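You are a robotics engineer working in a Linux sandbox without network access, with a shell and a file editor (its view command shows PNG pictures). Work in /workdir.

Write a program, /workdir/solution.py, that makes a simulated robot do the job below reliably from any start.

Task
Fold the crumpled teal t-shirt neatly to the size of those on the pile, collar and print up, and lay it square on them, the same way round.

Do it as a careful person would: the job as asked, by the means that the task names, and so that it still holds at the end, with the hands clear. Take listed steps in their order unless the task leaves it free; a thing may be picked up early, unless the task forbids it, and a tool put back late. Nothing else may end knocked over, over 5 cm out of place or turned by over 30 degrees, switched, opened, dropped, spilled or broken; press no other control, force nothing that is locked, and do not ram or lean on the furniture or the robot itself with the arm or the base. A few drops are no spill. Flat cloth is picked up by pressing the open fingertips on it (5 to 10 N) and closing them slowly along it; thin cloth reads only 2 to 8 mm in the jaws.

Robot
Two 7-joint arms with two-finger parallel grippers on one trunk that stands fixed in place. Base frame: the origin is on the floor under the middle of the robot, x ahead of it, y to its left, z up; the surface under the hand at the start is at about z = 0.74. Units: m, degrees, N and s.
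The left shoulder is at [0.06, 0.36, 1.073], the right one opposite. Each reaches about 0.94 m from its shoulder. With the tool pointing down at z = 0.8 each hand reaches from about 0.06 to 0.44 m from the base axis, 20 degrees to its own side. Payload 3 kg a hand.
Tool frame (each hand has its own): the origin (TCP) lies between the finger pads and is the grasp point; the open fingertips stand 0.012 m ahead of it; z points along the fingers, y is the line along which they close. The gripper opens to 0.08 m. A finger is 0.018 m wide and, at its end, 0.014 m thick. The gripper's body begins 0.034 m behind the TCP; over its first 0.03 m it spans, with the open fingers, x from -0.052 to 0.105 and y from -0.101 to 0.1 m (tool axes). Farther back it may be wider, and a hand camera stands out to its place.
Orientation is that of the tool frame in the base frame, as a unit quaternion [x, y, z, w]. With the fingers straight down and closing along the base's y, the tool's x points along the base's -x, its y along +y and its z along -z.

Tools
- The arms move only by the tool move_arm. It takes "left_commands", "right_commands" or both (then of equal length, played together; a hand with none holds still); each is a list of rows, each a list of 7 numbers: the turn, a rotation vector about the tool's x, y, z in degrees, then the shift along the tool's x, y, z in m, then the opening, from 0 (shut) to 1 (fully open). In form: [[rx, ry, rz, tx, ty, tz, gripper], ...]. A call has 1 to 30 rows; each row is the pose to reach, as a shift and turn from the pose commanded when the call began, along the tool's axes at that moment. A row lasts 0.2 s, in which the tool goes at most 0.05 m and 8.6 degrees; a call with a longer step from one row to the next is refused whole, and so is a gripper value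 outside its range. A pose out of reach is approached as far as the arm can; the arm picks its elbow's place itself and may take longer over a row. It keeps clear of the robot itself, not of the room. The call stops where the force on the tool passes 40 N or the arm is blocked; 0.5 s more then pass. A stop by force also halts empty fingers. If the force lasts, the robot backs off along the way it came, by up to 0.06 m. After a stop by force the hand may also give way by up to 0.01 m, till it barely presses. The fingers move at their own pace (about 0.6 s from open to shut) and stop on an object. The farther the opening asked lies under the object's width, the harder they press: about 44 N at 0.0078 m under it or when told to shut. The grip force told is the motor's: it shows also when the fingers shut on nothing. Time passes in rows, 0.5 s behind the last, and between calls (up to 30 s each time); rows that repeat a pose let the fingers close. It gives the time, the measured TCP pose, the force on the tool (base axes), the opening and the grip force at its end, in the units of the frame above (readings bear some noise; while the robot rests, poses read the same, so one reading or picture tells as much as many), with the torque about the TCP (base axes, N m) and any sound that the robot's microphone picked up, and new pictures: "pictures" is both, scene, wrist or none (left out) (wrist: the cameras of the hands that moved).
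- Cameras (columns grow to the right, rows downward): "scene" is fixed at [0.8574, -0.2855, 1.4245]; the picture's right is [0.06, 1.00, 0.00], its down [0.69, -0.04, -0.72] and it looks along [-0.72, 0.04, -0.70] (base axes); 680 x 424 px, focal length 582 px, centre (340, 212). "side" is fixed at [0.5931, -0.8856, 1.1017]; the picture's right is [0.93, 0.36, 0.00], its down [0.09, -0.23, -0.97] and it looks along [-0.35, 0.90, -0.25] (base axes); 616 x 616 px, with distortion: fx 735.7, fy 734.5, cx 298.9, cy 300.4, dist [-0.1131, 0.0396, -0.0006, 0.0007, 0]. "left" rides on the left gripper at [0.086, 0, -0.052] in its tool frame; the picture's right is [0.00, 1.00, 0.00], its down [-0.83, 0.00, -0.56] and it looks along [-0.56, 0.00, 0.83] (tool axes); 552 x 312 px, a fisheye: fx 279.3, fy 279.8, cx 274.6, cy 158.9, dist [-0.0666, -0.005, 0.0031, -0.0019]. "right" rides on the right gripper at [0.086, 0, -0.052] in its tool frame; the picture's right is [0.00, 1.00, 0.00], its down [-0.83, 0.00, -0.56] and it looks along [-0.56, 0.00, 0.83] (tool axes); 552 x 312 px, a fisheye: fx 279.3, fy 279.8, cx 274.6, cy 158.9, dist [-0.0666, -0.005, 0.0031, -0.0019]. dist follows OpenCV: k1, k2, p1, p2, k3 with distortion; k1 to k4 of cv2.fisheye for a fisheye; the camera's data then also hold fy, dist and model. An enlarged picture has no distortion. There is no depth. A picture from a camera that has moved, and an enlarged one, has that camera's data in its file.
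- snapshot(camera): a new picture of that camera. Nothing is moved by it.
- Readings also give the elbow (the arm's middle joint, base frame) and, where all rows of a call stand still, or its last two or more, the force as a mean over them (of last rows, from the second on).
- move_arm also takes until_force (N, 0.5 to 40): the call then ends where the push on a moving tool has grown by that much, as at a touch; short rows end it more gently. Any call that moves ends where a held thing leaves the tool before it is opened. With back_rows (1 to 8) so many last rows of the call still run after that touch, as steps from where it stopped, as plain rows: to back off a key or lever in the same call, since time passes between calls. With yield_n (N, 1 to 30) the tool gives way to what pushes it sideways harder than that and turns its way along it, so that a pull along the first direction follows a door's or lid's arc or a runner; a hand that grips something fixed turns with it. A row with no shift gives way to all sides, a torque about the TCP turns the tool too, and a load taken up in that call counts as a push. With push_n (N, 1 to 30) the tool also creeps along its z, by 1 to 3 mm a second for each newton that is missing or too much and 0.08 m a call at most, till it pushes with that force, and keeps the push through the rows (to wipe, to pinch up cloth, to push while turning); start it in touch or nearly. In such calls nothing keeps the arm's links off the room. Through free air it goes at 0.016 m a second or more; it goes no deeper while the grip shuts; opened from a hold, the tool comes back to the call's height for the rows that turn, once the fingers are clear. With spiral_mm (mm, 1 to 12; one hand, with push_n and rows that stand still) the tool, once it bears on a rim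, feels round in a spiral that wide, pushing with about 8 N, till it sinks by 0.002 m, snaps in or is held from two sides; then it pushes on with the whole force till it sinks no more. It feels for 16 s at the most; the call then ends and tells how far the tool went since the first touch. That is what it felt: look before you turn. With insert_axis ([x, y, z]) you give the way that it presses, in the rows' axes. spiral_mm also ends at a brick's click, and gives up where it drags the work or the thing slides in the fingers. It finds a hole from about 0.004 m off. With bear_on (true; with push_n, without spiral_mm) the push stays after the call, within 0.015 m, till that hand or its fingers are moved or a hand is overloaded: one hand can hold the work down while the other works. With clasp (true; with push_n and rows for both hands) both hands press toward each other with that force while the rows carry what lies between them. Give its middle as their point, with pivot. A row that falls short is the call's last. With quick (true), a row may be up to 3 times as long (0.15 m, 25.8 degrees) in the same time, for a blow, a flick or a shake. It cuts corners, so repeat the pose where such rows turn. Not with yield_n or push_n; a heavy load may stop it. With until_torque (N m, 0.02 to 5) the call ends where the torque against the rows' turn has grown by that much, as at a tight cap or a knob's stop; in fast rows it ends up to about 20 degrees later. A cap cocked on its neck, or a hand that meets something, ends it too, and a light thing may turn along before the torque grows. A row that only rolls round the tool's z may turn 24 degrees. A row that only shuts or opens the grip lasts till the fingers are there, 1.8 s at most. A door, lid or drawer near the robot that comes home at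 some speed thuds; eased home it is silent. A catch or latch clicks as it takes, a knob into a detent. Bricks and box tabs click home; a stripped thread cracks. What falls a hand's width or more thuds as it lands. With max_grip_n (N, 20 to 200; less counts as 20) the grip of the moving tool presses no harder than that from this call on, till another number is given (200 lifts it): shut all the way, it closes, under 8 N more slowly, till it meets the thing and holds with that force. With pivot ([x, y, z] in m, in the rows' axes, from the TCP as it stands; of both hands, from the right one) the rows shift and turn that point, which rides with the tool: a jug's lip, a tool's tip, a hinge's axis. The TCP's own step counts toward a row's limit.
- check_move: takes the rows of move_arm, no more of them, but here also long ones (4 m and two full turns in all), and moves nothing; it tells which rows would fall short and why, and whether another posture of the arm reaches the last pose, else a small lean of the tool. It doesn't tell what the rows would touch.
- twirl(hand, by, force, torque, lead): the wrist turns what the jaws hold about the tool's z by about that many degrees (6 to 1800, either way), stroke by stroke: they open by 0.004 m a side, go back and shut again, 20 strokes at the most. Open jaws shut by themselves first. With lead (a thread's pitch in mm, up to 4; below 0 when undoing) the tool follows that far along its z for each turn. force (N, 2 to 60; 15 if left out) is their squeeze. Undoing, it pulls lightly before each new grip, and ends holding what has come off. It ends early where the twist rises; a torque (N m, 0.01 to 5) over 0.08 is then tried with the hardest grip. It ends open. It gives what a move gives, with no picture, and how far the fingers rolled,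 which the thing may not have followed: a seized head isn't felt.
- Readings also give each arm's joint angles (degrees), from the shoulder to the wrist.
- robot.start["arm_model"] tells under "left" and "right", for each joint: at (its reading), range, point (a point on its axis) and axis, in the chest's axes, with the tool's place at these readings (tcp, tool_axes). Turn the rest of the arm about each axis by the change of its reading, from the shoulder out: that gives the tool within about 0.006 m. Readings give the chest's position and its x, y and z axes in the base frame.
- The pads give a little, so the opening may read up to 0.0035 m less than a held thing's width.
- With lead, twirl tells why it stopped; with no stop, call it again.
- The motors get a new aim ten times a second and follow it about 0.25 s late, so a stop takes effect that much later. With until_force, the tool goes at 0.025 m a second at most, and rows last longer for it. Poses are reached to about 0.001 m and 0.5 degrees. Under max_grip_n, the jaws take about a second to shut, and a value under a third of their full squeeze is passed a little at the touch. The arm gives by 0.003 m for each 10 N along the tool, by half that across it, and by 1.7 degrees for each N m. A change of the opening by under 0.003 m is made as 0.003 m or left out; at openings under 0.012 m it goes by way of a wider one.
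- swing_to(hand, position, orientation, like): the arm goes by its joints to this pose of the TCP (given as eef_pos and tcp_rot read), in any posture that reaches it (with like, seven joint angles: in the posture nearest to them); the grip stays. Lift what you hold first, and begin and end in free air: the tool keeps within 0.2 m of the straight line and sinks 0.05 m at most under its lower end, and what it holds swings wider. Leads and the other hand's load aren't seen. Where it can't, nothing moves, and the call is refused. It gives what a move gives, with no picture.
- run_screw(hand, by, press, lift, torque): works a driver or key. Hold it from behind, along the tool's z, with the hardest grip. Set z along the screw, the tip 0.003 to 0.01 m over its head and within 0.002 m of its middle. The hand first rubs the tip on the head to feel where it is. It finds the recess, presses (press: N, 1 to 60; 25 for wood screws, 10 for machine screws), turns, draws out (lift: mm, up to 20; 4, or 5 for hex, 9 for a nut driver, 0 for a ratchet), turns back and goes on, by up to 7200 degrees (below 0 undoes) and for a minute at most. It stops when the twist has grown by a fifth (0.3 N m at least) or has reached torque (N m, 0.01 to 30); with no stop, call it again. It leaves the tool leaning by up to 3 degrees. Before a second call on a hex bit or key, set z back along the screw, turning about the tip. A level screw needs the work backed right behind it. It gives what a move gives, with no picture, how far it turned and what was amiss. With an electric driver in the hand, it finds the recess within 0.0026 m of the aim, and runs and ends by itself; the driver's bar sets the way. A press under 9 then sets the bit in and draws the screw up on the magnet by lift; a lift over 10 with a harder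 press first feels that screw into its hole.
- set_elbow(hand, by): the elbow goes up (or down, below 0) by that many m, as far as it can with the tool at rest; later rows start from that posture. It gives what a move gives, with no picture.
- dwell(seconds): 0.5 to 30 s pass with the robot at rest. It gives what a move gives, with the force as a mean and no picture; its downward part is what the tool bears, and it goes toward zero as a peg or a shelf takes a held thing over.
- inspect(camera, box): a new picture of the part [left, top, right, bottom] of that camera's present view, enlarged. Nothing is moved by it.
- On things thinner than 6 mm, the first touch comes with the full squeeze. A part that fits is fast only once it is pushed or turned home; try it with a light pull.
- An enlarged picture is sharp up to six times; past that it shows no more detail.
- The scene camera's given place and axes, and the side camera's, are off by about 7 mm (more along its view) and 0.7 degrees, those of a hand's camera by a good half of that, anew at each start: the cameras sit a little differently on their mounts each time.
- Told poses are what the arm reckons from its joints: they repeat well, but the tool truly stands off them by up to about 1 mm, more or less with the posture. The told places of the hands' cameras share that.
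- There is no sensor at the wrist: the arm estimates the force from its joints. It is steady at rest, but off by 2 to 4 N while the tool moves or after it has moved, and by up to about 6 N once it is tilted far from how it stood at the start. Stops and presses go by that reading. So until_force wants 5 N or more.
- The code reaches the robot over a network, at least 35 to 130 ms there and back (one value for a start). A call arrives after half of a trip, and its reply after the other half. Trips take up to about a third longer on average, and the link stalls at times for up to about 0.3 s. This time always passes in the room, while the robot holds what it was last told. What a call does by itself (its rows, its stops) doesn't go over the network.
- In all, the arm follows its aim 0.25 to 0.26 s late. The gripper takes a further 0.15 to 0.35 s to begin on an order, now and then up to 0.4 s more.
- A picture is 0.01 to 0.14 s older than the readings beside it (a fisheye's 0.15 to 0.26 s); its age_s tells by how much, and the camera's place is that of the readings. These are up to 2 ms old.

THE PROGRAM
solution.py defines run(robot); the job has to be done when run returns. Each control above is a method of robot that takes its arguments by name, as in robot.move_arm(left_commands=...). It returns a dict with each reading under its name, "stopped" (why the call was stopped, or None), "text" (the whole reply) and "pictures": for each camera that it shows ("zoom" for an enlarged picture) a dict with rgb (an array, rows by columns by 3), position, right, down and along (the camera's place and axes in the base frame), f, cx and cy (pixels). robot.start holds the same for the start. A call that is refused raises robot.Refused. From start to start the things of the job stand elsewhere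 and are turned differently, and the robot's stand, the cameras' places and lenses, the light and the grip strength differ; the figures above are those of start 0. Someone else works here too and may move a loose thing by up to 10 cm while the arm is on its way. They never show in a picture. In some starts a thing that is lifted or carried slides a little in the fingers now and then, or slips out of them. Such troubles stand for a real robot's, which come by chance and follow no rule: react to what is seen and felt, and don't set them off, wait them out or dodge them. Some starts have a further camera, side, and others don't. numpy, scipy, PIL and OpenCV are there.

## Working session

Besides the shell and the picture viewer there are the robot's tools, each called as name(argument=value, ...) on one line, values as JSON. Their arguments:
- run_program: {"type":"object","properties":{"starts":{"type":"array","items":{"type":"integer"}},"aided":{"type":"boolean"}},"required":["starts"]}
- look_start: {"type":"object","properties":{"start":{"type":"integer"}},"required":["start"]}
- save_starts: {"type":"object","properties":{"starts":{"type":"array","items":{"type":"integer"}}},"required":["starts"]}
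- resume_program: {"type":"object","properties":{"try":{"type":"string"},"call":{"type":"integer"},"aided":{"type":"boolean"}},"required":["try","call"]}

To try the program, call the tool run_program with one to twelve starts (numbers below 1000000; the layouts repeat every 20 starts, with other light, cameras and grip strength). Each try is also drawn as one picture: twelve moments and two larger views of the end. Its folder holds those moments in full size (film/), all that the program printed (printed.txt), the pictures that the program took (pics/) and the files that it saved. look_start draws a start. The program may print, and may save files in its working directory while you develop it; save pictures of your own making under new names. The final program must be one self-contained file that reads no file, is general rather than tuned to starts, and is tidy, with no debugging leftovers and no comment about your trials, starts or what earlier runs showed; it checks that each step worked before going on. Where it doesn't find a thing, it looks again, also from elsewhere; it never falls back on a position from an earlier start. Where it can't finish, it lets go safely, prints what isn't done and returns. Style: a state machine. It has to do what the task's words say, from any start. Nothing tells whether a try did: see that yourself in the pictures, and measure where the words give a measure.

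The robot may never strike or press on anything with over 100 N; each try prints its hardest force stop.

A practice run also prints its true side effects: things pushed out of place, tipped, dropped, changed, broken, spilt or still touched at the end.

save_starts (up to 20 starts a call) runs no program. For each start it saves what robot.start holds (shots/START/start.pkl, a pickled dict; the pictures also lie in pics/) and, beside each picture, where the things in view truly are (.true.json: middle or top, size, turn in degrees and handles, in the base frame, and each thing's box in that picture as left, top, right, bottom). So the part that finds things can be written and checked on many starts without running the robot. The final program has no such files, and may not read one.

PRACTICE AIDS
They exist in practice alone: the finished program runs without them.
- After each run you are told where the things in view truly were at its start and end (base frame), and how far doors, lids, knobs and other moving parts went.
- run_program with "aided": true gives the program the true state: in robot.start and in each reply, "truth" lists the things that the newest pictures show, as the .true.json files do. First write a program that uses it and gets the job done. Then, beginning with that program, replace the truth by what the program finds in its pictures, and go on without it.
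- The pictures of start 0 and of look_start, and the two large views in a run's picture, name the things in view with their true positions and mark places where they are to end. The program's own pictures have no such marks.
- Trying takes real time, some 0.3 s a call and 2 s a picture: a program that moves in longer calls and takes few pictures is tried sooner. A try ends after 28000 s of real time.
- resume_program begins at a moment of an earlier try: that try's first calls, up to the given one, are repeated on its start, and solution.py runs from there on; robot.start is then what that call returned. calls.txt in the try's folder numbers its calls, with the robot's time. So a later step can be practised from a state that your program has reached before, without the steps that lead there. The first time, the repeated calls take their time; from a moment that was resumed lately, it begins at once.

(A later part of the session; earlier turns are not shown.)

View /workdir/dev/t.png

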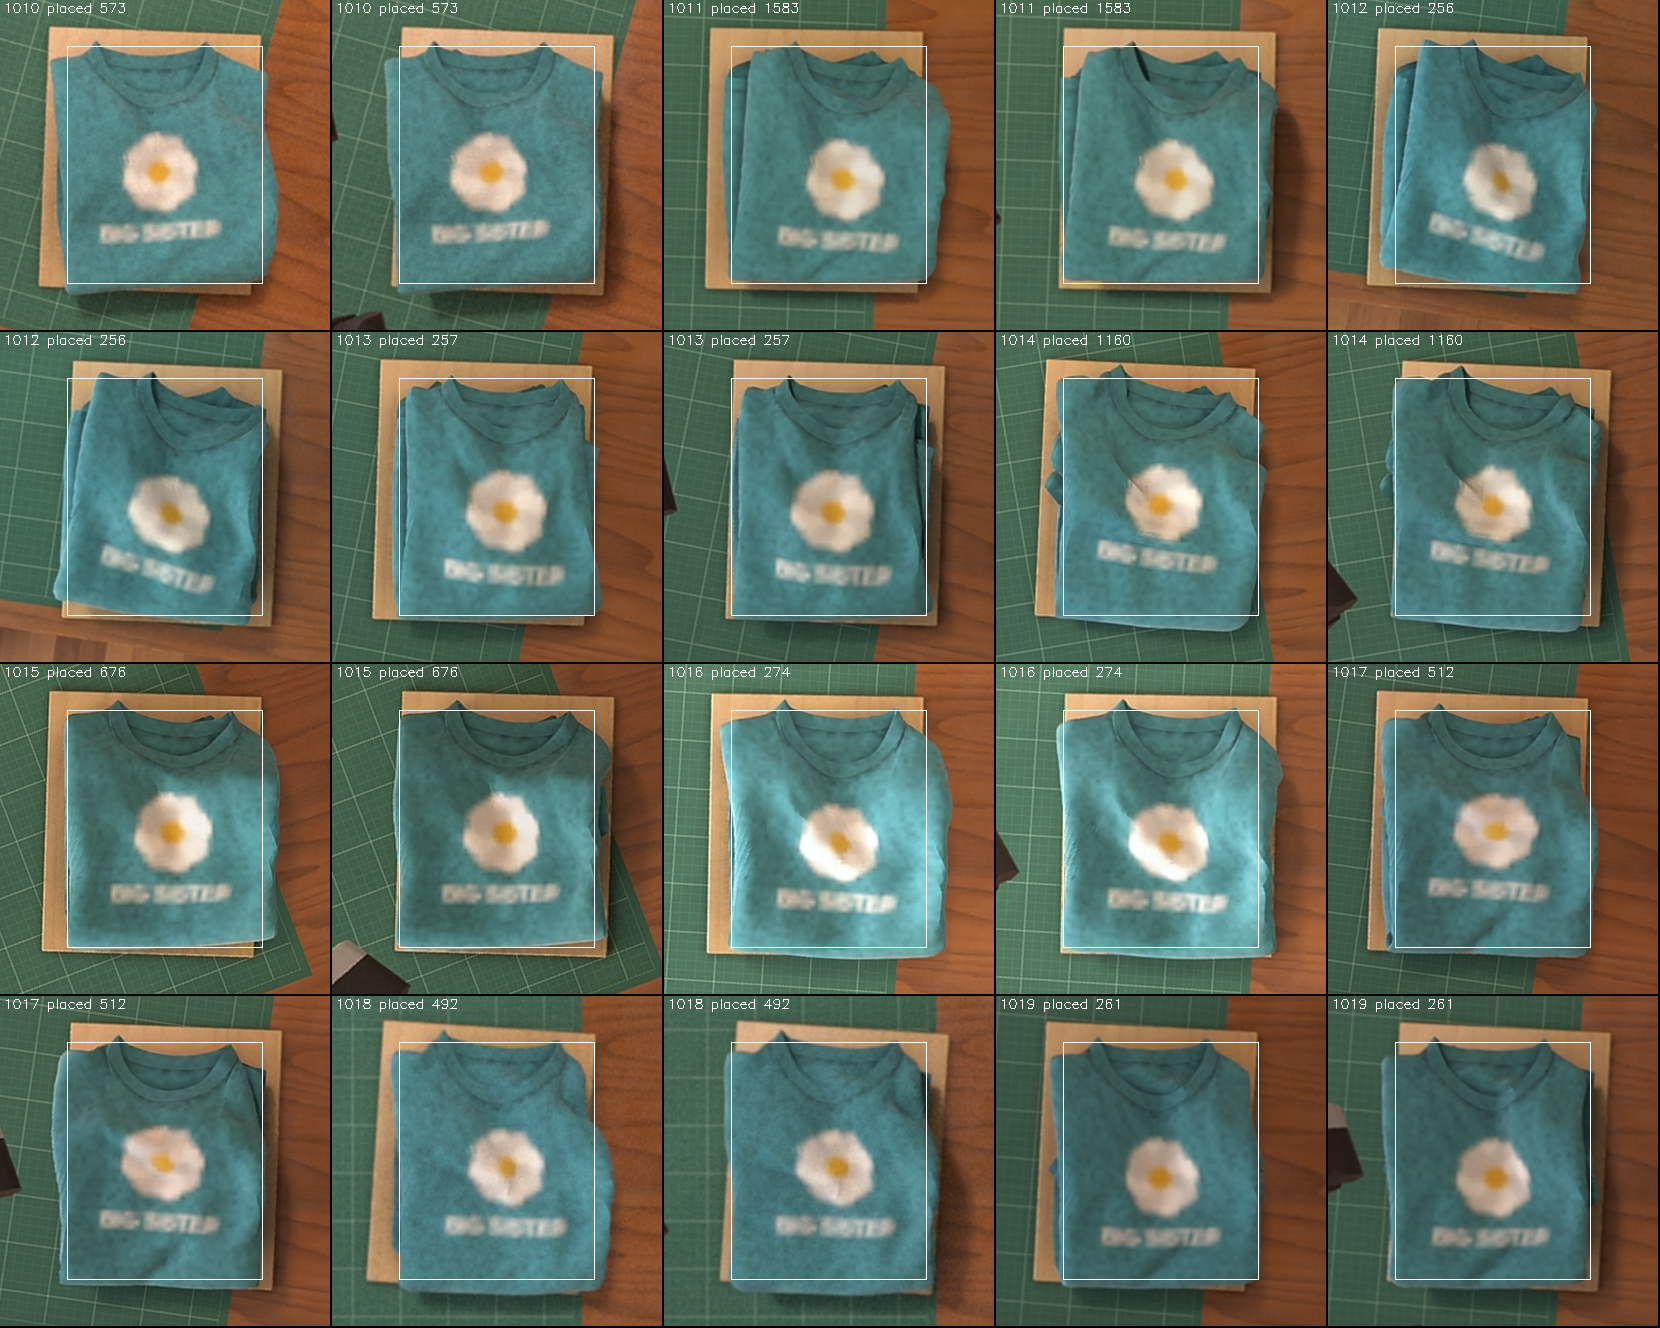

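View /workdir/runs/053_start1012/film.png

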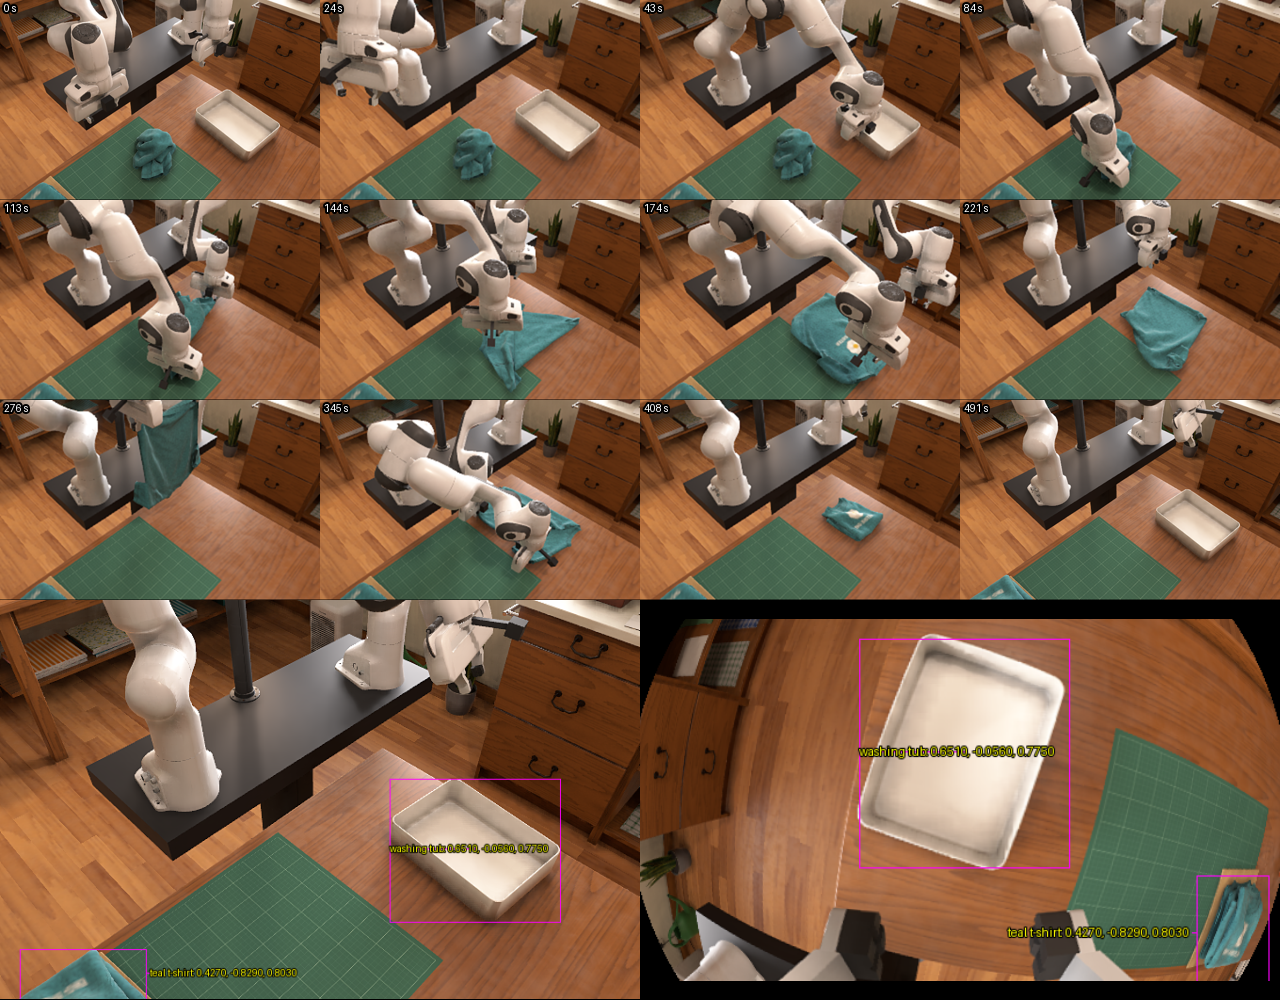

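View /workdir/runs/053_start1014/film.png

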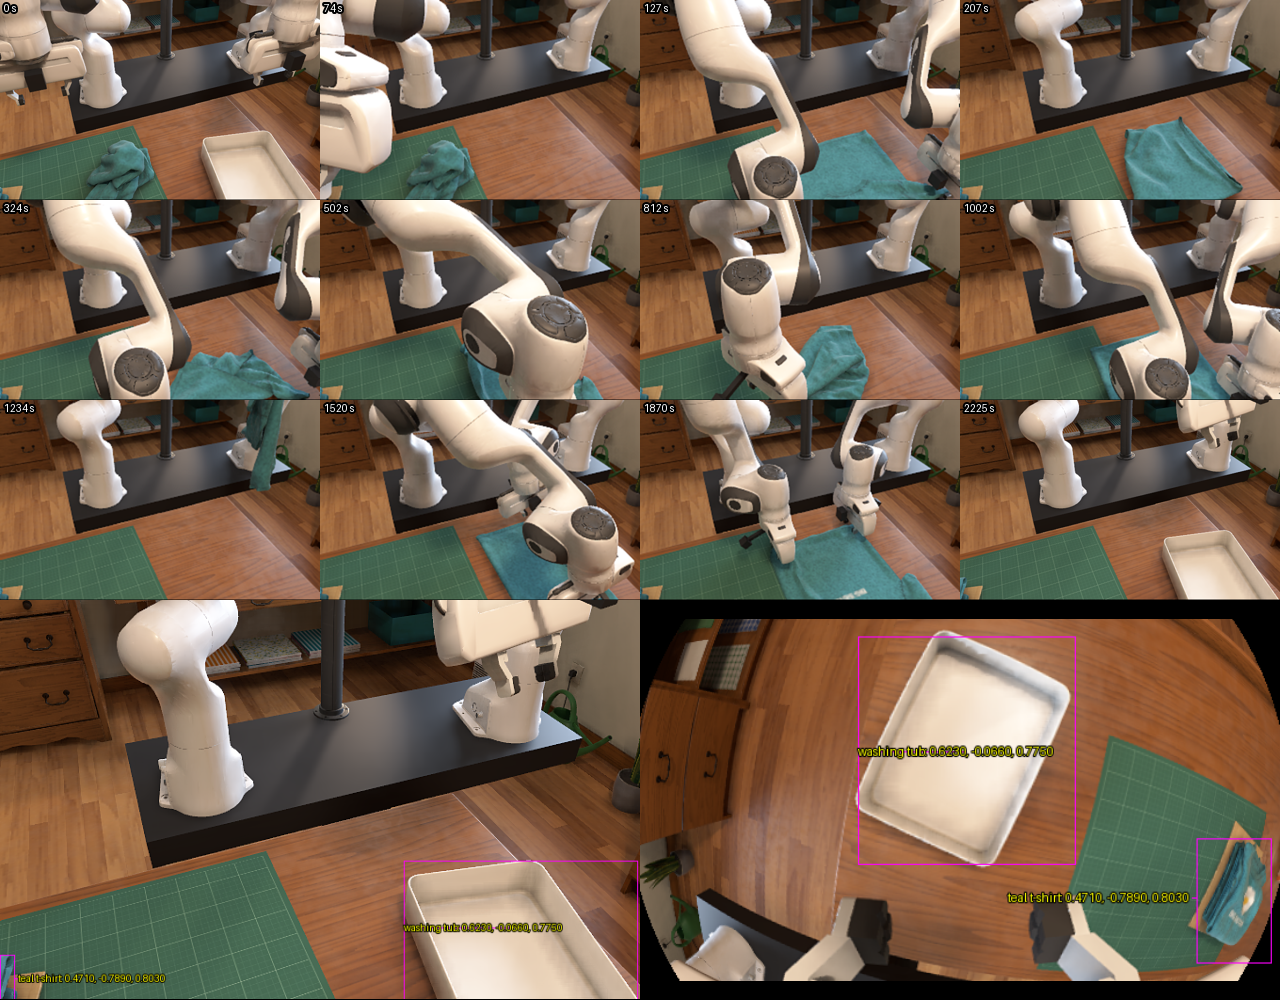

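```bash
cd /workdir; sed -n 1,420p solution.py
```

```text
"""Fold the crumpled t-shirt like those on the pile and lay it on them.

The job is a state machine (class Job). Every state looks down at the table with the right
hand's camera, checks what the step before it achieved, does one step and names the next state.
Places are in the base frame, in metres; angles are in degrees unless they come from numpy.
"""
from itertools import takewhile

import cv2
import numpy as np
from scipy import ndimage, optimize
from scipy.interpolate import CubicHermiteSpline
from scipy.spatial.transform import Rotation as Rot


TABLE = 0.74
HANDS = ("left", "right")
SIDE = {"left": 1, "right": -1}
SHOULDER = {"left": np.array([0.06, 0.36, 1.073]), "right": np.array([0.06, -0.36, 1.073])}
LEFT_PARK = (0.32, 0.42, 1.12)
ASIDE = {"left": np.array([0, 0.10]), "right": np.zeros(2)}     # where swings begin and end, from a hand's work
TOUCH = TABLE + 0.015           # height of the TCP when the fingertips press on flat cloth
HOVER = TABLE + 0.17
CLEARANCE = 0.0015              # fingertips stay this far above the surface under the cloth
HELD = 0.0008                   # jaws that read less than this are empty
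ALL_LAYERS = 0.005              # and with less than this they don't hold both halves of the folded shirt


class Setback(Exception):
    """A step did not work out; the job lets go, looks again and plans anew."""


class OutOfSight(Setback):
    """The shirt is nowhere on the table."""


class Missed(Setback):
    """A pinch took nothing or too little; the cloth lies much as before."""


# ---------------------------------------------------------------- geometry

def unit(v):
    return np.asarray(v, float) / (np.linalg.norm(v) + 1e-12)


def heading(v):
    return np.degrees(np.arctan2(v[1], v[0]))


def direction(angle):
    return np.array([np.cos(np.radians(angle)), np.sin(np.radians(angle))])


def wrap(angle, period=360):
    return (angle + period / 2) % period - period / 2


def turned(points, angle):
    c, s = direction(angle)
    return np.asarray(points, float) @ np.array([[c, s], [-s, c]])


def at(xy, z):
    return np.array([xy[0], xy[1], z], float)


def tool(yaw, pitch=0.0, roll=0.0):
    """Fingers down. At yaw 0 they close along y, with the camera on the robot's side;
    pitch leans them away from the camera, roll along the line on which they close."""
    angles = np.stack(np.broadcast_arrays(yaw, -np.asarray(pitch), roll), -1)
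    return Rot.from_euler("ZYX", angles, degrees=True) * Rot.from_quat([0, 1, 0, 0])


def fingertip_depth(rot, opening):
    """How far the lowest corner of the open fingertips is below the TCP."""
    down = rot.inv().apply([0, 0, -1])
    return abs(down) @ (0.009, 0.04 * opening + 0.007, 0.012)


def azimuth(hand, p):
    return heading(np.asarray(p)[:2] - SHOULDER[hand][:2])


def overreach(hand, p, rot):
    """How far the wrist would be outside its comfortable distance from the shoulder."""
    z = rot.apply([0, 0, 1])
    d = np.asarray(p) - 0.207 * z - SHOULDER[hand]
    along = np.sum(d * z, -1)
    across = np.linalg.norm(d - along[..., None] * z, axis=-1)
    distance = np.hypot(across - 0.088, along)
    return np.maximum(np.maximum(0.26 - distance, distance - 0.685), 0)


def leaning(hand, p, yaw, pitch=0.0, roll=0.0, max_pitch=17, max_roll=6):
    """The tool's orientation at this yaw, as near to this pitch and roll as lets it reach p."""
    pitches, rolls = np.meshgrid(np.arange(-30, max_pitch + 0.1), np.linspace(-max_roll, max_roll, 25))
    pitches, rolls = pitches.ravel(), rolls.ravel()
    options = tool(yaw, pitches, rolls)
    cost = 3000 * overreach(hand, p, options) + np.hypot(pitches - pitch, 1.3 * (rolls - roll))
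    return options[int(np.argmin(cost))]


def reachable(hand, xy, yaw):
    p = at(xy, TOUCH)
    return overreach(hand, p, leaning(hand, p, yaw)) < 0.015


def elbow_room(hand, xy, other):
    """How far out an elbow has to be for the forearm to pass the other hand on its way to xy."""
    behind, beside = turned(np.subtract(xy, other), -azimuth(hand, xy))
    return np.interp(SIDE[hand] * beside, (0.07, 0.22), (78, 0)) if behind > 0.1 else 0.0


def pair_angle(points):
    """The turn of the line between the hands: 0 with the left hand on the left, 90 with it nearer."""
    return wrap(heading(points["left"][:2] - points["right"][:2]) - 90)


def pair_yaw(hand, angle):
    """The yaw at which the fingers close across the line between the hands, with the cameras outward."""
    return angle - SIDE[hand] * 90


def pair_ways(poses):
    """Waypoints of both hands for poses (x, y, z, pair angle, span) of the line between them."""
    ways = {h: [] for h in HANDS}
    for x, y, z, angle, span in poses:
        for h in HANDS:
            p = at((x, y) + turned([0, SIDE[h] * span / 2], angle), z)
            lean = np.interp(z - TABLE, (0.02, 0.15), (14, 40))
            ways[h].append((p, leaning(h, p, pair_yaw(h, angle), max_pitch=max(17, lean), max_roll=lean)))
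    return ways


def tilted(rot, towards, angle):
    """The orientation with the fingers leaning by that angle more towards a level direction."""
    return Rot.from_rotvec(np.radians(angle) * np.array([towards[1], -towards[0], 0])) * rot


# ---------------------------------------------------------------- the arms

class Arms:
    """Moves the hands through waypoints given in the base frame."""

    def __init__(self, robot):
        self.robot = robot
        self.reading = robot.start
        self.pos, self.rot, self.grip = {}, {}, {}
        for hand in HANDS:
            self.read_pose(hand)
            self.grip[hand] = min(1.0, self.width(hand) / 0.08)

    def read_pose(self, hand):
        self.pos[hand] = np.array(self.reading[hand + "_eef_pos"], float)
        self.rot[hand] = Rot.from_quat(self.reading[hand + "_tcp_rot"])

    def width(self, hand):
        return self.reading[hand + "_width"]

    def force(self, hand):
        return np.array(self.reading[hand + "_force"], float)

    def call(self, name, **arguments):
        try:
            reply = getattr(self.robot, name)(**arguments)
        except self.robot.Refused as refusal:
            raise Setback(f"{name} was refused: {refusal}") from None
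        if "right_eef_pos" in reply:
            self.reading = reply
        return reply

    def rows(self, ways, step, turn):
        """Cuts waypoints (position, orientation, opening; None or left out: unchanged) into rows.
        Both hands pass their k-th waypoints together."""
        now = {h: (self.pos[h], self.rot[h], self.grip[h]) for h in ways}
        rows = {h: [] for h in ways}
        for k in range(max(map(len, ways.values()))):
            goal, count = {}, 1
            for h, way in ways.items():
                given = (tuple(way[k] if k < len(way) else ()) + (None,) * 3)[:3]
                p, r, g = goal[h] = tuple(old if new is None else new for old, new in zip(now[h], given))
                angle = np.degrees((now[h][1].inv() * r).magnitude())
                count = max(count, int(np.ceil(max(np.linalg.norm(np.subtract(p, now[h][0])) / step, angle / turn))))
            for h in ways:
                (p0, r0, g0), (p, r, g) = now[h], goal[h]
                twist = (r0.inv() * r).as_rotvec()
                for f in np.arange(1, count + 1) / count:
                    rows[h].append((p0 + f * np.subtract(p, p0), r0 * Rot.from_rotvec(f * twist), g0 + f * (g - g0)))
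                now[h] = rows[h][-1]
        return rows

    def move(self, ways, step=0.045, turn=8.0, **options):
        """Runs the waypoints; tells whether the hands got to their end.
        A call ends at a row that the arms only come near to; a few such rows are passed over."""
        shortfalls = 0
        while True:
            rows = self.rows(ways, step, turn)
            commands, gaps = {}, []
            for h in ways:
                back = self.rot[h].inv()
                commands[h + "_commands"] = [
                    [*(back * r).as_rotvec(degrees=True).tolist(), *back.apply(p - self.pos[h]).tolist(),
                     float(np.clip(g, 0, 1))] for p, r, g in rows[h][:30]]
            reply = self.call("move_arm", **commands, **options)
            for h in ways:
                self.read_pose(h)
                gaps.append([np.linalg.norm(p - self.pos[h]) + 0.1 * (r.inv() * self.rot[h]).magnitude()
                             for p, r, _ in rows[h][:30]])
            gaps = np.max(gaps, 0)
            arrived = gaps[-1] < 0.016 and not reply["stopped"]
            last = len(gaps) - 1 if arrived else int(np.argmin(gaps))
            for h in ways:
                self.grip[h] = rows[h][last][2]
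                if arrived:
                    self.pos[h], self.rot[h] = rows[h][last][:2]
            ways = {h: rows[h][last + 1:] for h in ways}
            shortfalls += not arrived
            if not any(ways.values()) or reply["stopped"] or gaps[last] > 0.04 or shortfalls > 6:
                return arrived

    def carry(self, ways, **options):
        """Like move, for hands that must keep hold of something."""
        arrived = self.move(ways, **options)
        if any(self.width(h) < HELD for h in ways):
            raise Setback("it slipped out of the fingers")
        if not arrived:
            raise Setback("a hand did not get through")

    def set_opening(self, hands, opening, **options):
        self.move({h: [(None, None, opening)] for h in hands}, **options)

    def swing(self, hand, p, rot, elbow_out=0.0):
        """Goes by the joints to a pose in free air, with the elbow above the arm or out to its side."""
        side = -SIDE[hand]
        az = azimuth(hand, p)
        wrist = (side * (az - heading(rot.apply([0, 1, 0])) + 90) + 225) % 360 - 225
        like = [side * az - elbow_out, 0.55 * elbow_out, 1.2 * elbow_out, 115, -0.7 * elbow_out, 62,
                wrist + 0.6 * elbow_out]
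        self.call("swing_to", hand=hand, position=[float(v) for v in p], orientation=rot.as_quat().tolist(),
                  like=[float(v) for v in like])
        self.read_pose(hand)
        if np.linalg.norm(self.pos[hand] - p) > 0.02:
            raise Setback("the arm did not get to its place")

    def rise(self):
        """Lifts the hands off their work and away from each other."""
        busy = [h for h in HANDS if self.pos[h][2] < HOVER - 0.02 or h == "left" and self.pos[h][1] < 0.1]
        if busy:
            self.move({h: [(at(self.pos[h][:2] + ASIDE[h], max(HOVER, self.pos[h][2])),)] for h in busy})

    def park_left(self):
        self.rise()
        if np.linalg.norm(self.pos["left"] - LEFT_PARK) > 0.03:
            self.swing("left", np.array(LEFT_PARK), tool(-30))

    def press_on(self, picks, opening, surface, press):
        """Presses the open fingertips on the cloth, never as low as the surface under it.
        picks: hand -> (xy, orientation)."""
        for hand in sorted(picks, reverse=True):
            xy, rot = picks[hand]
            self.swing(hand, at(xy + ASIDE[hand], HOVER), rot, max(elbow_room(hand, xy, p) for p, _ in picks.values()))
        floor = {h: surface + CLEARANCE + fingertip_depth(rot, opening) for h, (_, rot) in picks.items()}
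        gap = dict.fromkeys(picks, 0.03)

        def go_down(**options):
            return self.move({h: [(at(xy, floor[h] + gap[h]), rot, opening)] for h, (xy, rot) in picks.items()},
                             **options)

        if not go_down(step=0.035):
            raise Setback("a hand did not get down to the cloth")
        free = {h: self.force(h)[2] for h in picks}
        for sink in (0.02, 0.006, 0.002, 0.002, 0.002, 0.002):
            push = {h: self.force(h)[2] - free[h] for h in picks}
            going = [h for h in picks if push[h] < press and gap[h] > 0]
            if not going:
                break
            for h in going:
                gap[h] = max(0, gap[h] - (sink if push[h] < press - 2 or sink > 0.01 else min(sink, 0.002)))
            go_down(step=0.01)

    def shut(self, ways, least):
        """Closes the fingers along the given ways, a little higher if they catch on what is under them."""
        if not self.move(ways):
            self.move({h: [(self.pos[h] + (0, 0, 0.002),), (None, None, 0.0)] for h in ways})
        if any(self.width(h) < least for h in ways):
            raise Missed("the fingers took too little")

    def pinch(self, picks, opening, surface=TABLE):
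        self.press_on(picks, opening, surface, 5)
        self.shut({h: [(None, None, 0.0)] for h in picks}, HELD)

    def scoop(self, hand, edge, yaw):
        """Takes all layers at the edge of folded cloth. One finger holds them down while the other slides in
        on the table and turns up their edges; then the first one closes on them."""
        inward = direction(yaw + 90)
        stages = [(-0.010, 0.044), (-0.002, 0.036), (0.006, 0.028), (0.014, 0.020), (0.014, 0.012), (0.014, 0.005)]
        slid, gap = stages[0]                   # how far in the outer finger is, and the gap to the inner one
        self.press_on({hand: (edge + (slid + gap / 2) * inward, tool(yaw, 0, 4))}, gap / 0.08, TABLE - 0.004, 8)
        aim = (self.pos[hand] + self.rot[hand].apply([0, gap / 2, 0.012]))[2]
        thickness = aim + self.reading[hand + "_eef_pos"][2] - self.pos[hand][2] - TABLE
        way = []
        for slid, gap in stages:
            rot = tool(yaw, 0, np.degrees(np.arcsin(np.clip(thickness / (gap + 0.014), 0, 0.3))))
            way.append((at(edge + (slid + gap) * inward, aim) - rot.apply([0, gap / 2, 0.012]), rot, gap / 0.08))
        self.move({hand: way[:1]})
        self.move({hand: way[1:4]})
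        self.shut({hand: way[4:] + [(None, None, 0.0)]}, ALL_LAYERS)

    def let_go(self):
        """Lowers whatever the hands hold to the table and opens them."""
        holding = [h for h in HANDS if self.grip[h] < 0.2 and self.width(h) >= HELD]
        high = [h for h in holding if self.pos[h][2] > TABLE + 0.14]
        if high:
            self.move({h: [(at(np.clip(self.pos[h][:2] + (0.1, 0), (0.45, -0.40), (0.62, -0.05)), TABLE + 0.08),)]
                       for h in high} if len(holding) == 1 else
                      {h: [(at(self.pos[h][:2] + (np.clip(0.55 - self.pos["right"][0], 0, 0.2), 0), TABLE + 0.08),)]
                       for h in holding})
        self.set_opening(HANDS, 0.7, max_grip_n=200)


# ---------------------------------------------------------------- seeing

PIXEL = 0.002
ORIGIN = np.array([0.15, -1.10])
GRID = ORIGIN + PIXEL * np.stack(np.indices((460, 700)), -1)     # the places in a map of the table
TUB_RIM = TABLE + 0.07
PILE_TOP = TABLE + 0.048
WIDE, NARROW = [96, 5, 456, 305], [116, 5, 436, 285]            # parts of the hand camera's view


def cell(xy):
    """Row and column of a place in the maps."""
    return (np.asarray(xy, float) - ORIGIN) / PIXEL


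def sample(field, xy, order=1):
    rc = np.moveaxis(cell(xy), -1, 0)
    return ndimage.map_coordinates(field, rc.reshape(2, -1), order=order, mode="nearest").reshape(rc.shape[1:])


def disc(radius):
    size = 2 * int(round(radius / PIXEL)) + 1
    return cv2.getStructuringElement(cv2.MORPH_ELLIPSE, (size, size))


def opened(mask, radius):
    return cv2.morphologyEx(mask.astype(np.uint8), cv2.MORPH_OPEN, disc(radius)) > 0


def closed(mask, radius):
    return cv2.morphologyEx(mask.astype(np.uint8), cv2.MORPH_CLOSE, disc(radius)) > 0


def grown(mask, radius):
    return cv2.dilate(mask.astype(np.uint8), disc(radius)) > 0


def area(mask):
    return np.count_nonzero(mask) * PIXEL ** 2


def blobs(mask, least):
    """The connected parts of at least that area, the largest first."""
    count, labels, stats, _ = cv2.connectedComponentsWithStats(mask.astype(np.uint8))
    order = sorted(range(1, count), key=lambda k: -stats[k, cv2.CC_STAT_AREA])
    return [labels == k for k in order if stats[k, cv2.CC_STAT_AREA] * PIXEL ** 2 >= least]


def outline(mask):
    contours, _ = cv2.findContours(mask.astype(np.uint8), cv2.RETR_EXTERNAL, cv2.CHAIN_APPROX_NONE)
    return ORIGIN + PIXEL * max(contours, key=len)[:, 0, ::-1]


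def box_around(mask):
    """Centre, heading of the long side (within 90 degrees of x), length and width of the least box."""
    centre, (a, b), angle = cv2.minAreaRect((1000 * outline(mask)).astype(np.float32))
    return np.array(centre) / 1000, wrap(angle if a > b else angle + 90, 180), max(a, b) / 1000, min(a, b) / 1000


def inside_box(centre, angle, length, width):
    return np.all(abs(turned(GRID - centre, -angle)) < (length / 2, width / 2), -1)


def nearest(points, xy):
    return points[np.argmin(np.linalg.norm(points - xy, axis=-1))]


def diameter(points):
    hull = cv2.convexHull(points.astype(np.float32))[:, 0].astype(float)
    distances = np.linalg.norm(hull[:, None] - hull[None], axis=-1)
    i, j = np.unravel_index(distances.argmax(), distances.shape)
    return hull[i], hull[j]


class Picture:
    """An enlarged picture of the right hand's camera; mount is the camera's shift and turn on the hand."""

    def __init__(self, data, hand_rot):
        self.data = data
        self.told_axes = np.array([data["right"], data["down"], data["along"]], float)
        self.hand = hand_rot

    def camera(self, mount):
        position = np.asarray(self.data["position"]) + self.hand.apply(mount[:3])
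        return position, Rot.from_rotvec(self.hand.apply(mount[3:])).apply(self.told_axes)

    def pixels(self, xy, z, mount):
        position, axes = self.camera(mount)
        rays = np.concatenate([xy - position[:2], np.full(xy.shape[:-1] + (1,), z - position[2])], -1) @ axes.T
        return self.data["f"] * rays[..., :2] / np.maximum(rays[..., 2:], 1e-3) + (self.data["cx"], self.data["cy"])

    def places(self, pixels, z, mount):
        position, axes = self.camera(mount)
        rays = np.c_[(pixels - (self.data["cx"], self.data["cy"])) / self.data["f"], np.ones(len(pixels))] @ axes
        return position[:2] + rays[:, :2] * ((z - position[2]) / rays[:, 2:])

    def from_above(self, z, mount):
        """The picture as a map of the plane at height z, and where that plane is in view."""
        uv = self.pixels(GRID, z, mount).astype(np.float32)
```

```bash
cd /workdir; sed -n 420,830p solution.py
```

```text
        uv = self.pixels(GRID, z, mount).astype(np.float32)
        rgb = cv2.remap(self.data["rgb"], uv[..., 0], uv[..., 1], cv2.INTER_LINEAR)
        position = self.camera(mount)[0]
        rays = np.dstack([GRID - position[:2], np.full(GRID.shape[:2], z - position[2])]) @ self.hand.as_matrix()
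        past_fingers = np.arctan2(-rays[..., 0], rays[..., 2]) < np.radians(48.5)
        inside = np.all((uv > 1) & (uv < np.array(self.data["rgb"].shape[1::-1]) - 2), -1)
        return rgb, inside & past_fingers


def texture(rgb):
    grey = np.log(rgb.astype(np.float32).mean(-1) + 8)
    return cv2.GaussianBlur(grey, (0, 0), 1.0) - cv2.GaussianBlur(grey, (0, 0), 8.0)


def calibrate(pictures):
    """The camera's true mount: the one with which the table top looks the same from all sides."""
    mount = np.zeros(6)
    spread = np.array([0.005] * 3 + [np.radians(0.5)] * 3)
    for _ in range(3):
        maps = [p.from_above(TABLE + 0.001, mount) for p in pictures]
        greys = [np.clip(128 + 700 * texture(rgb), 0, 255).astype(np.uint8) for rgb, _ in maps]
        matches = []
        for k in range(1, len(pictures)):
            shared = ~grown(~(maps[0][1] & maps[k][1]), 0.03)
            here = cv2.goodFeaturesToTrack(greys[0], 500, 0.003, 14, mask=shared.astype(np.uint8))
            if here is None:
                continue
            there, found, _ = cv2.calcOpticalFlowPyrLK(greys[0], greys[k], here, None, winSize=(35, 35), maxLevel=2)
            again, _, _ = cv2.calcOpticalFlowPyrLK(greys[k], greys[0], there, None, winSize=(35, 35), maxLevel=2)
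            good = (found[:, 0] > 0) & (np.linalg.norm(again - here, axis=-1)[:, 0] < 0.5)
            matches.append((k, *(pictures[i].pixels(ORIGIN + PIXEL * p[good, 0, ::-1], TABLE + 0.001, mount)
                                 for i, p in ((0, here), (k, there)))))

        def misfit(scaled):
            gaps = [pictures[0].places(a, TABLE + 0.001, scaled * spread)
                    - pictures[k].places(b, TABLE + 0.001, scaled * spread) for k, a, b in matches]
            return np.concatenate([g.ravel() / 0.001 for g in gaps] + [scaled] * 2)

        scaled = mount / spread
        for tolerance in (20, 8, 4, 2, 1, 1):
            gaps = misfit(scaled)
            slopes = np.stack([(misfit(scaled + step) - gaps) / 0.01 for step in 0.01 * np.eye(6)], -1)
            weights = 1 / np.hypot(1, gaps / tolerance)
            weights[-12:] = 1
            scaled -= np.linalg.lstsq(slopes * weights[:, None], gaps * weights, rcond=None)[0]
        mount = scaled * spread
    return mount


def channels(rgb):
    return np.moveaxis(cv2.GaussianBlur(rgb.astype(np.float32), (0, 0), 0.7) + 1, -1, 0)


def greenish(rgb):
    """Where the picture is green or teal, and how blue it is there."""
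    r, g, b = channels(rgb)
    return (g > 1.15 * r) & (g > 14), (b - r) / np.maximum(g - r, 1)


def teal_threshold(rgb, seen):
    """The blueness that parts the teal cloth from the green mat."""
    green, blueness = greenish(rgb)
    values = np.clip(blueness[opened(green & seen, 0.006)], -0.3, 1.3)
    threshold = 0.6
    for _ in range(5):
        low, high = values[values < threshold], values[values >= threshold]
        if min(len(low), len(high)) < 500:
            break
        threshold = 0.45 * np.median(low) + 0.55 * np.median(high)
    return threshold


def print_on(rgb, mask):
    """The white and yellow of the print on a piece of cloth."""
    r, g, b = channels(rgb)
    cloth = np.median(r[mask] / g[mask])
    return mask & (r / g > 0.45 * cloth + 0.52) & (g > np.median(g[mask])) & (g > 0.62 * r)


def find_tub(rgb, seen):
    """Box around the pale tub, in a map at the height of its rim. Glare on the wood is pale too,
    but only the tub has a sharp outline all round."""
    r, g, b = channels(rgb)
    paleness = np.where(g < 1.1 * r, b / r, 0)
    slope = ndimage.maximum_filter(ndimage.gaussian_gradient_magnitude(paleness, 1.0), 5)
    best, sharpest = None, 0.02
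    for threshold in np.arange(0.5, 0.86, 0.04):
        pale = ndimage.binary_fill_holes(opened(seen & (paleness > threshold), 0.002))
        for blob in blobs(opened(pale, 0.02), 0.025):
            box = box_around(blob)
            if 0.14 < box[3] < 0.30 and box[2] < 0.38 and area(blob) > 0.85 * box[2] * box[3]:
                sharpness = np.percentile(sample(slope, outline(blob)), 10) + 0.01 * area(blob) / (box[2] * box[3])
                if sharpness > sharpest:
                    best, sharpest = box, sharpness
    return best


class View:
    """What a picture shows of the table."""

    def __init__(self, picture, mount, threshold):
        self.picture, self.mount, self.threshold = picture, mount, threshold

    def cloth(self, z, ignore=False):
        """The map at height z, where it is in view, and the pieces of teal cloth in it, print included."""
        rgb, seen = self.picture.from_above(z, self.mount)
        green, blueness = greenish(rgb)
        teal = opened(seen & green & (blueness > self.threshold) & np.logical_not(ignore), 0.002)
        return rgb, seen, blobs(ndimage.binary_fill_holes(closed(teal, 0.002)), 0.008)

    def tub(self):
        return find_tub(*self.picture.from_above(TUB_RIM, self.mount))


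def relief(views, places, levels):
    """The heights, out of these levels, at which two views of these places look most alike."""
    def smooth(field):
        return cv2.GaussianBlur(field, (0, 0), 5.0)

    textures, likeness = [texture(view.picture.data["rgb"]) for view in views], []
    for z in levels:
        a, b = (cv2.remap(grain, view.picture.pixels(places, z, view.mount).astype(np.float32), None, cv2.INTER_LINEAR)
                for grain, view in zip(textures, views))
        likeness.append(smooth(a * b) / np.sqrt(smooth(a * a) * smooth(b * b) + 1e-12))
    return levels[np.argmax(likeness, 0)]


# ---------------------------------------------------------------- the shirt's pattern

# Points of the flat shirt: distance from the hem, and from the middle line towards one side.
HEM_CORNER, SLEEVE_TIP, SHOULDER_SEAM = (0.0, 0.16), (0.33, 0.243), (0.392, 0.126)
NECK_POINT, DAISY = (0.438, 0.052), (0.308, 0.0)
HALF_PATTERN = np.array([HEM_CORNER, (0.258, 0.159), (0.252, 0.197), SLEEVE_TIP, (0.364, 0.185), SHOULDER_SEAM,
                         (0.424, 0.066), NECK_POINT, (0.426, 0.0)])
PATTERN = np.concatenate([HALF_PATTERN, HALF_PATTERN[-2::-1] * (1, -1)])
MIDDLE = np.array([0.22, 0.0])


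def densified(polygon, step):
    return np.concatenate([np.linspace(a, b, max(1, round(np.linalg.norm(b - a) / step)), endpoint=False)
                           for a, b in zip(polygon, np.roll(polygon, -1, 0))])


EDGE = densified(PATTERN, 0.008)
PATTERN_AREA = cv2.contourArea(PATTERN.astype(np.float32))


def painted(polygon, coarse=1):
    canvas = np.zeros((GRID.shape[0] // coarse, GRID.shape[1] // coarse), np.uint8)
    return cv2.fillPoly(canvas, [np.round(cell(polygon)[:, ::-1] / coarse * 16).astype(np.int32)], 1, shift=4)


class Shape:
    """The pattern as it lies on the table: x, y and heading of its middle, its stretch in length and
    width and, if it is folded once, the heading of the fold's normal and its distance from the middle."""

    def __init__(self, values):
        self.values = np.array(values, float)
        self.centre, self.angle, self.stretch = self.values[:2], wrap(self.values[2]), self.values[3:5]
        self.flat = len(values) == 5
        self.match = 0.0

    def unfolded(self, points):
        return self.centre + turned((np.asarray(points) - MIDDLE) * self.stretch, self.angle)

    def beyond_fold(self, xy):
        if self.flat:
            return np.full(np.shape(xy)[:-1], -1.0)
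        return (xy - self.centre) @ direction(self.values[5]) - self.values[6]

    def place(self, points):
        xy = self.unfolded(points)
        if self.flat:
            return xy
        return xy - 2 * np.maximum(self.beyond_fold(xy), 0)[..., None] * direction(self.values[5])

    def layers(self, coarse=1):
        xy = self.unfolded(EDGE)
        if self.flat:
            return [painted(xy, coarse)]
        beyond, normal = self.beyond_fold(xy)[:, None], direction(self.values[5])
        return [painted(xy - np.maximum(beyond, 0) * normal, coarse),
                painted(xy - (beyond + np.maximum(beyond, 0)) * normal, coarse)]

    def overlap(self, mask, coarse):
        layers = self.layers(coarse)
        cover = layers[0] | layers[-1]
        return cv2.countNonZero(cover & mask) / cv2.countNonZero(cover | mask)

    def corner(self, edge, point, outward, inset):
        """A place just inside the silhouette's corner at that point of the pattern, and its outward heading."""
        expected = self.place(point)
        out = unit(self.place(point + 0.001 * np.asarray(outward)) - expected)
        distance = np.linalg.norm(edge - expected, axis=1)
        near = edge[distance < max(0.045, distance.min() + 0.025)]
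        reach = near @ out
        return near[reach > reach.max() - 0.003].mean(0) - inset * out, heading(out)

    def single(self, point, margin):
        """Whether no other layer of the shirt comes that near to this point of the pattern."""
        if self.flat:
            return True
        other = self.layers()[int(self.beyond_fold(self.unfolded(point)) < 0)]
        return not sample(grown(other, margin), self.place(point), 0)

    def wearers_left(self, white):
        """The side (1 or -1) of the pattern that is the wearer's left, or None if the print can't tell."""
        spots = DAISY + np.array([r * direction(a) for r in (0.015, 0.026) for a in range(0, 360, 30)])
        xy = self.unfolded(spots)
        layers = self.layers()
        for index in range(len(layers)):
            clear = (self.beyond_fold(xy) > 0) == index
            if not self.flat:
                clear &= ~sample(grown(layers[1 - index], 0.008), self.place(spots), 0)
            if clear.mean() > 0.2:
                front_up = sample(grown(white, 0.012), self.place(spots)[clear], 0).mean() > 0.3
                return (-1 if front_up else 1) * (-1 if index else 1)
        return None


def coarse_mask(mask, coarse):
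    return np.ascontiguousarray(mask[::coarse, ::coarse]).astype(np.uint8)


def refine_shape(mask, start):
    """The shape near the given one that covers the silhouette best."""
    small = coarse_mask(mask, 2)
    steps = np.array([0.015, 0.015, 6, 0.03, 0.03, 4, 0.015])[:len(start)]

    def cost(values):
        return -Shape(values).overlap(small, 2) + 1.5 * np.sum((values[3:5] - 1) ** 2)

    best = np.array(start, float)
    for size in (1.0, 0.5):
        best = optimize.minimize(cost, best, method="Nelder-Mead", options={
            "initial_simplex": np.vstack([best, best + size * np.diag(steps)]), "maxfev": 220}).x
    shape = Shape(best)
    shape.match = -cost(best)
    return shape


def fit_shape(mask):
    """The flat or once folded pattern that best explains a silhouette."""
    small = coarse_mask(mask, 4)
    centre = GRID[mask].mean(0)

    def best_of(starts, count):
        chosen = []
        for start in sorted(starts, key=lambda s: -Shape(s).overlap(small, 4)):
            if len(chosen) < count and all(abs(wrap(start[2] - c[2])) > 25 or start[5:6] != c[5:6] for c in chosen):
                chosen.append(start)
        return max((refine_shape(mask, start) for start in chosen), key=lambda shape: shape.match)

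    flat = best_of([[*centre, angle, 1, 1] for angle in range(0, 360, 8)], 3)
    if flat.match > 0.94:
        return flat
    edge = outline(mask)
    hull = cv2.approxPolyDP(cv2.convexHull(edge.astype(np.float32)), 0.02, True)[:, 0].astype(float)
    sides = sorted(zip(hull, np.roll(hull, -1, 0)), key=lambda side: -np.linalg.norm(side[0] - side[1]))
    starts = []
    for a, b in sides[:3]:
        along = unit(b - a)
        normal = turned(along, 90) * np.sign(turned(along, 90) @ (a - centre))
        rim = np.percentile(edge @ normal, 85)
        for angle in range(0, 360, 9):
            for depth in np.arange(0, 0.18, 0.015):
                middle = (centre @ along) * along + (rim - depth) * normal
                starts.append([*middle, angle, 1, 1, heading(normal), depth])
    folded = best_of(starts, 10)
    return folded if folded.match > flat.match + 0.035 else flat


# ---------------------------------------------------------------- folded shirts

PATCH = np.stack(np.meshgrid(*[np.arange(-0.12, 0.12, PIXEL)] * 2, indexing="ij"), -1)


class Packet:
    """A folded shirt seen from above: the middle and size of its outline and the heading of its collar,
    which lies opposite the print."""

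    def __init__(self, mask, white):
        self.centre, angle, a, b = box_around(mask)
        self.edge = outline(mask)
        self.print_up = area(white) > 0.0015
        self.print_at = GRID[white].mean(0) if self.print_up else self.centre
        opposite = heading(self.centre - self.print_at) if self.print_up else angle
        quarters = round(wrap(opposite - angle) / 90)
        self.angle = wrap(angle + 90 * quarters)
        self.size = np.array((b, a) if quarters % 2 else (a, b))
        self.fill = area(mask) / (a * b)
        self.heights = self.top = self.peak = None
        self.bulge = max(self.bulge_of_side(side) for side in (1, -1))

    def local(self, xy):
        """Places in the packet's own axes: towards the collar, and to the left of that."""
        return turned(xy - self.centre, -self.angle)

    def bulge_of_side(self, side):
        """How far anything sticks out of the straight line of a long side."""
        along, out = (self.local(self.edge) * (1, side)).T
        stations = np.linspace(-0.38, 0.3, 25) * self.size[0]
        profile = np.array([out[abs(along - s) < 0.004].max(initial=0) for s in stations])
        lines = np.linspace(-0.08, 0.08, 9)[:, None] * stations
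        return np.min(np.max(profile - lines, 1) - np.percentile(profile - lines, 20, axis=1))

    def measure_height(self, views, levels):
        self.heights = relief(views, self.centre + turned(PATCH, self.angle), levels)
        self.top, self.peak = np.percentile(self.heights[np.all(abs(PATCH) < self.size / 2 - 0.028, -1)], (50, 97))

    def height_at(self, xy):
        distances = np.linalg.norm(PATCH - self.local(xy), axis=-1)
        return np.median(self.heights[distances < distances.min() + 0.01])


# ---------------------------------------------------------------- the job

CENTRE_Y = -0.185               # the shirt is spread along this line
HEM_X = 0.355                   # with its hem here
LOW = TOUCH + 0.008             # height of the hands when they put the shirt down
STREAK_END = np.array([0.62, -0.42])
SWAP_END = np.array([0.505, 0.0])
DRAG = 0.08                     # the first fold draws the shirt this far towards the left arm
MAX_STEPS, MAX_STALLS = 200, 12
SENSELESS_PICTURE = (ValueError, IndexError, cv2.error)      # raised where a measure meets an empty outline
RUN_IN = 0.15                   # the last, straight stretch of the tow
TOW_ARMS = (0.145, 0.11)        # a towed packet turns about a point this far behind a low and a raised hand


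def along_centre(*steps):
    return [(x, CENTRE_Y, z, 0) for x, z in steps]


# How both hands lay the shirt down: x, y, z and pair angle of the line between them.
# The sleeves only come to lie spread on a lay that turns the shirt over, so the hem's way first
# brushes it along the table in the other direction.
LAYS = {
    "tips": along_centre((0.36, 1.15), (0.35, 1.05), (0.69, LOW)),
    "shoulders": along_centre((0.34, 1.18), (0.32, 1.12), (0.715, 0.79), (0.735, LOW)),
    "hem": along_centre((0.36, 1.22), (0.34, 1.17), (0.60, 0.93), (0.74, 1.22), (0.80, 1.17),
                        (HEM_X + 0.05, 0.795), (HEM_X + 0.018, LOW)),
    "swap": [(0.52, -0.24, 1.21, 35), (0.51, -0.29, 1.05, 45), (0.505, -0.13, 0.88, 70),
             (0.505, -0.04, 0.79, 92), (*SWAP_END - (0, 0.015), LOW, 92)],
}


def tip(mask, point, inset=0.016):
    """A place to pinch near the point of a tip, and the heading of that tip."""
    out = unit(point - GRID[mask & (np.linalg.norm(GRID - point, axis=-1) < 0.05)].mean(0))
    return point - inset * out, heading(out)


def mirrored(point, side):
    return np.multiply(point, (1, side))


def on_table(xy):
    return xy[0] > 0.30 and xy[1] < 0.075


def can_streak(xy):
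    return on_table(xy) and 0.27 < np.linalg.norm(xy - SHOULDER["right"][:2]) < 0.79


def can_pinch(points):
    angle = pair_angle(points)
    return -105 < angle < 75 and all(
        on_table(points[h]) and reachable(h, points[h], pair_yaw(h, angle)) for h in HANDS)


def find_piles(view):
    """The pieces of cloth that look like a folded shirt with its print up, from right to left."""
    rgb, _, pieces = view.cloth(PILE_TOP)
    packets = [Packet(piece, print_on(rgb, piece)) for piece in pieces]
    return sorted((p for p in packets if p.print_up and p.fill > 0.85 and 0.14 < p.size.min() < p.size.max() < 0.3),
                  key=lambda packet: packet.centre[1])


def tow_track(hand, start, goal, end):
    """Places and headings of a hand that tows a packet like a trailer, from one heading to another."""
    pivot, track = hand - TOW_ARMS[0] * direction(start), []
    angle = wrap(start - 20) + 20
    while angle > -80:
        pivot, angle = pivot + 0.005 * direction(angle - 3), angle - 6
        track.append((pivot, angle, TOW_ARMS[0]))
    straight = goal - (TOW_ARMS[1] + RUN_IN) * direction(end)
    chord = np.linalg.norm(straight - pivot)
    tangents = [0.6 * chord * direction(angle), 0.7 * chord * direction(end)]
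    curve = CubicHermiteSpline([0, 1], [pivot, straight], tangents)
    track += [(curve(t), heading(curve(t, 1)), np.interp(t, (0, 0.7), TOW_ARMS)) for t in np.linspace(0, 1, 25)[1:]]
    track += [(straight + s * direction(end), end, TOW_ARMS[1]) for s in np.linspace(0, RUN_IN, 9)[1:]]
    return np.array([p + arm * direction(a) for p, a, arm in track]), [a for _, a, _ in track]


class Job:
    def __init__(self, robot):
        self.arms = Arms(robot)
        self.mount, self.threshold = np.zeros(6), 0.6
        self.pile = self.size = None            # the pile's top shirt, and the length and width to fold to
        self.tub_path = self.tub_at = None      # places and turns of the tub's wall from home to parked
        self.packet = None                      # the folded shirt on the table
        self.shape = self.plan = None           # the shirt as last seen, and what to pinch next
        self.history = ["start"]                # what has been done with the shirt
        self.misses = 0                         # pinches in a row that took nothing
        self.stalls = 0                         # setbacks since a step last worked
        self.after_recovery = None
        self.rejects = 0                        # folds that were undone for not being neat
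        self.undone = {"shirt": "the shirt does not lie neatly folded on the pile"}

    # -------- looking
```

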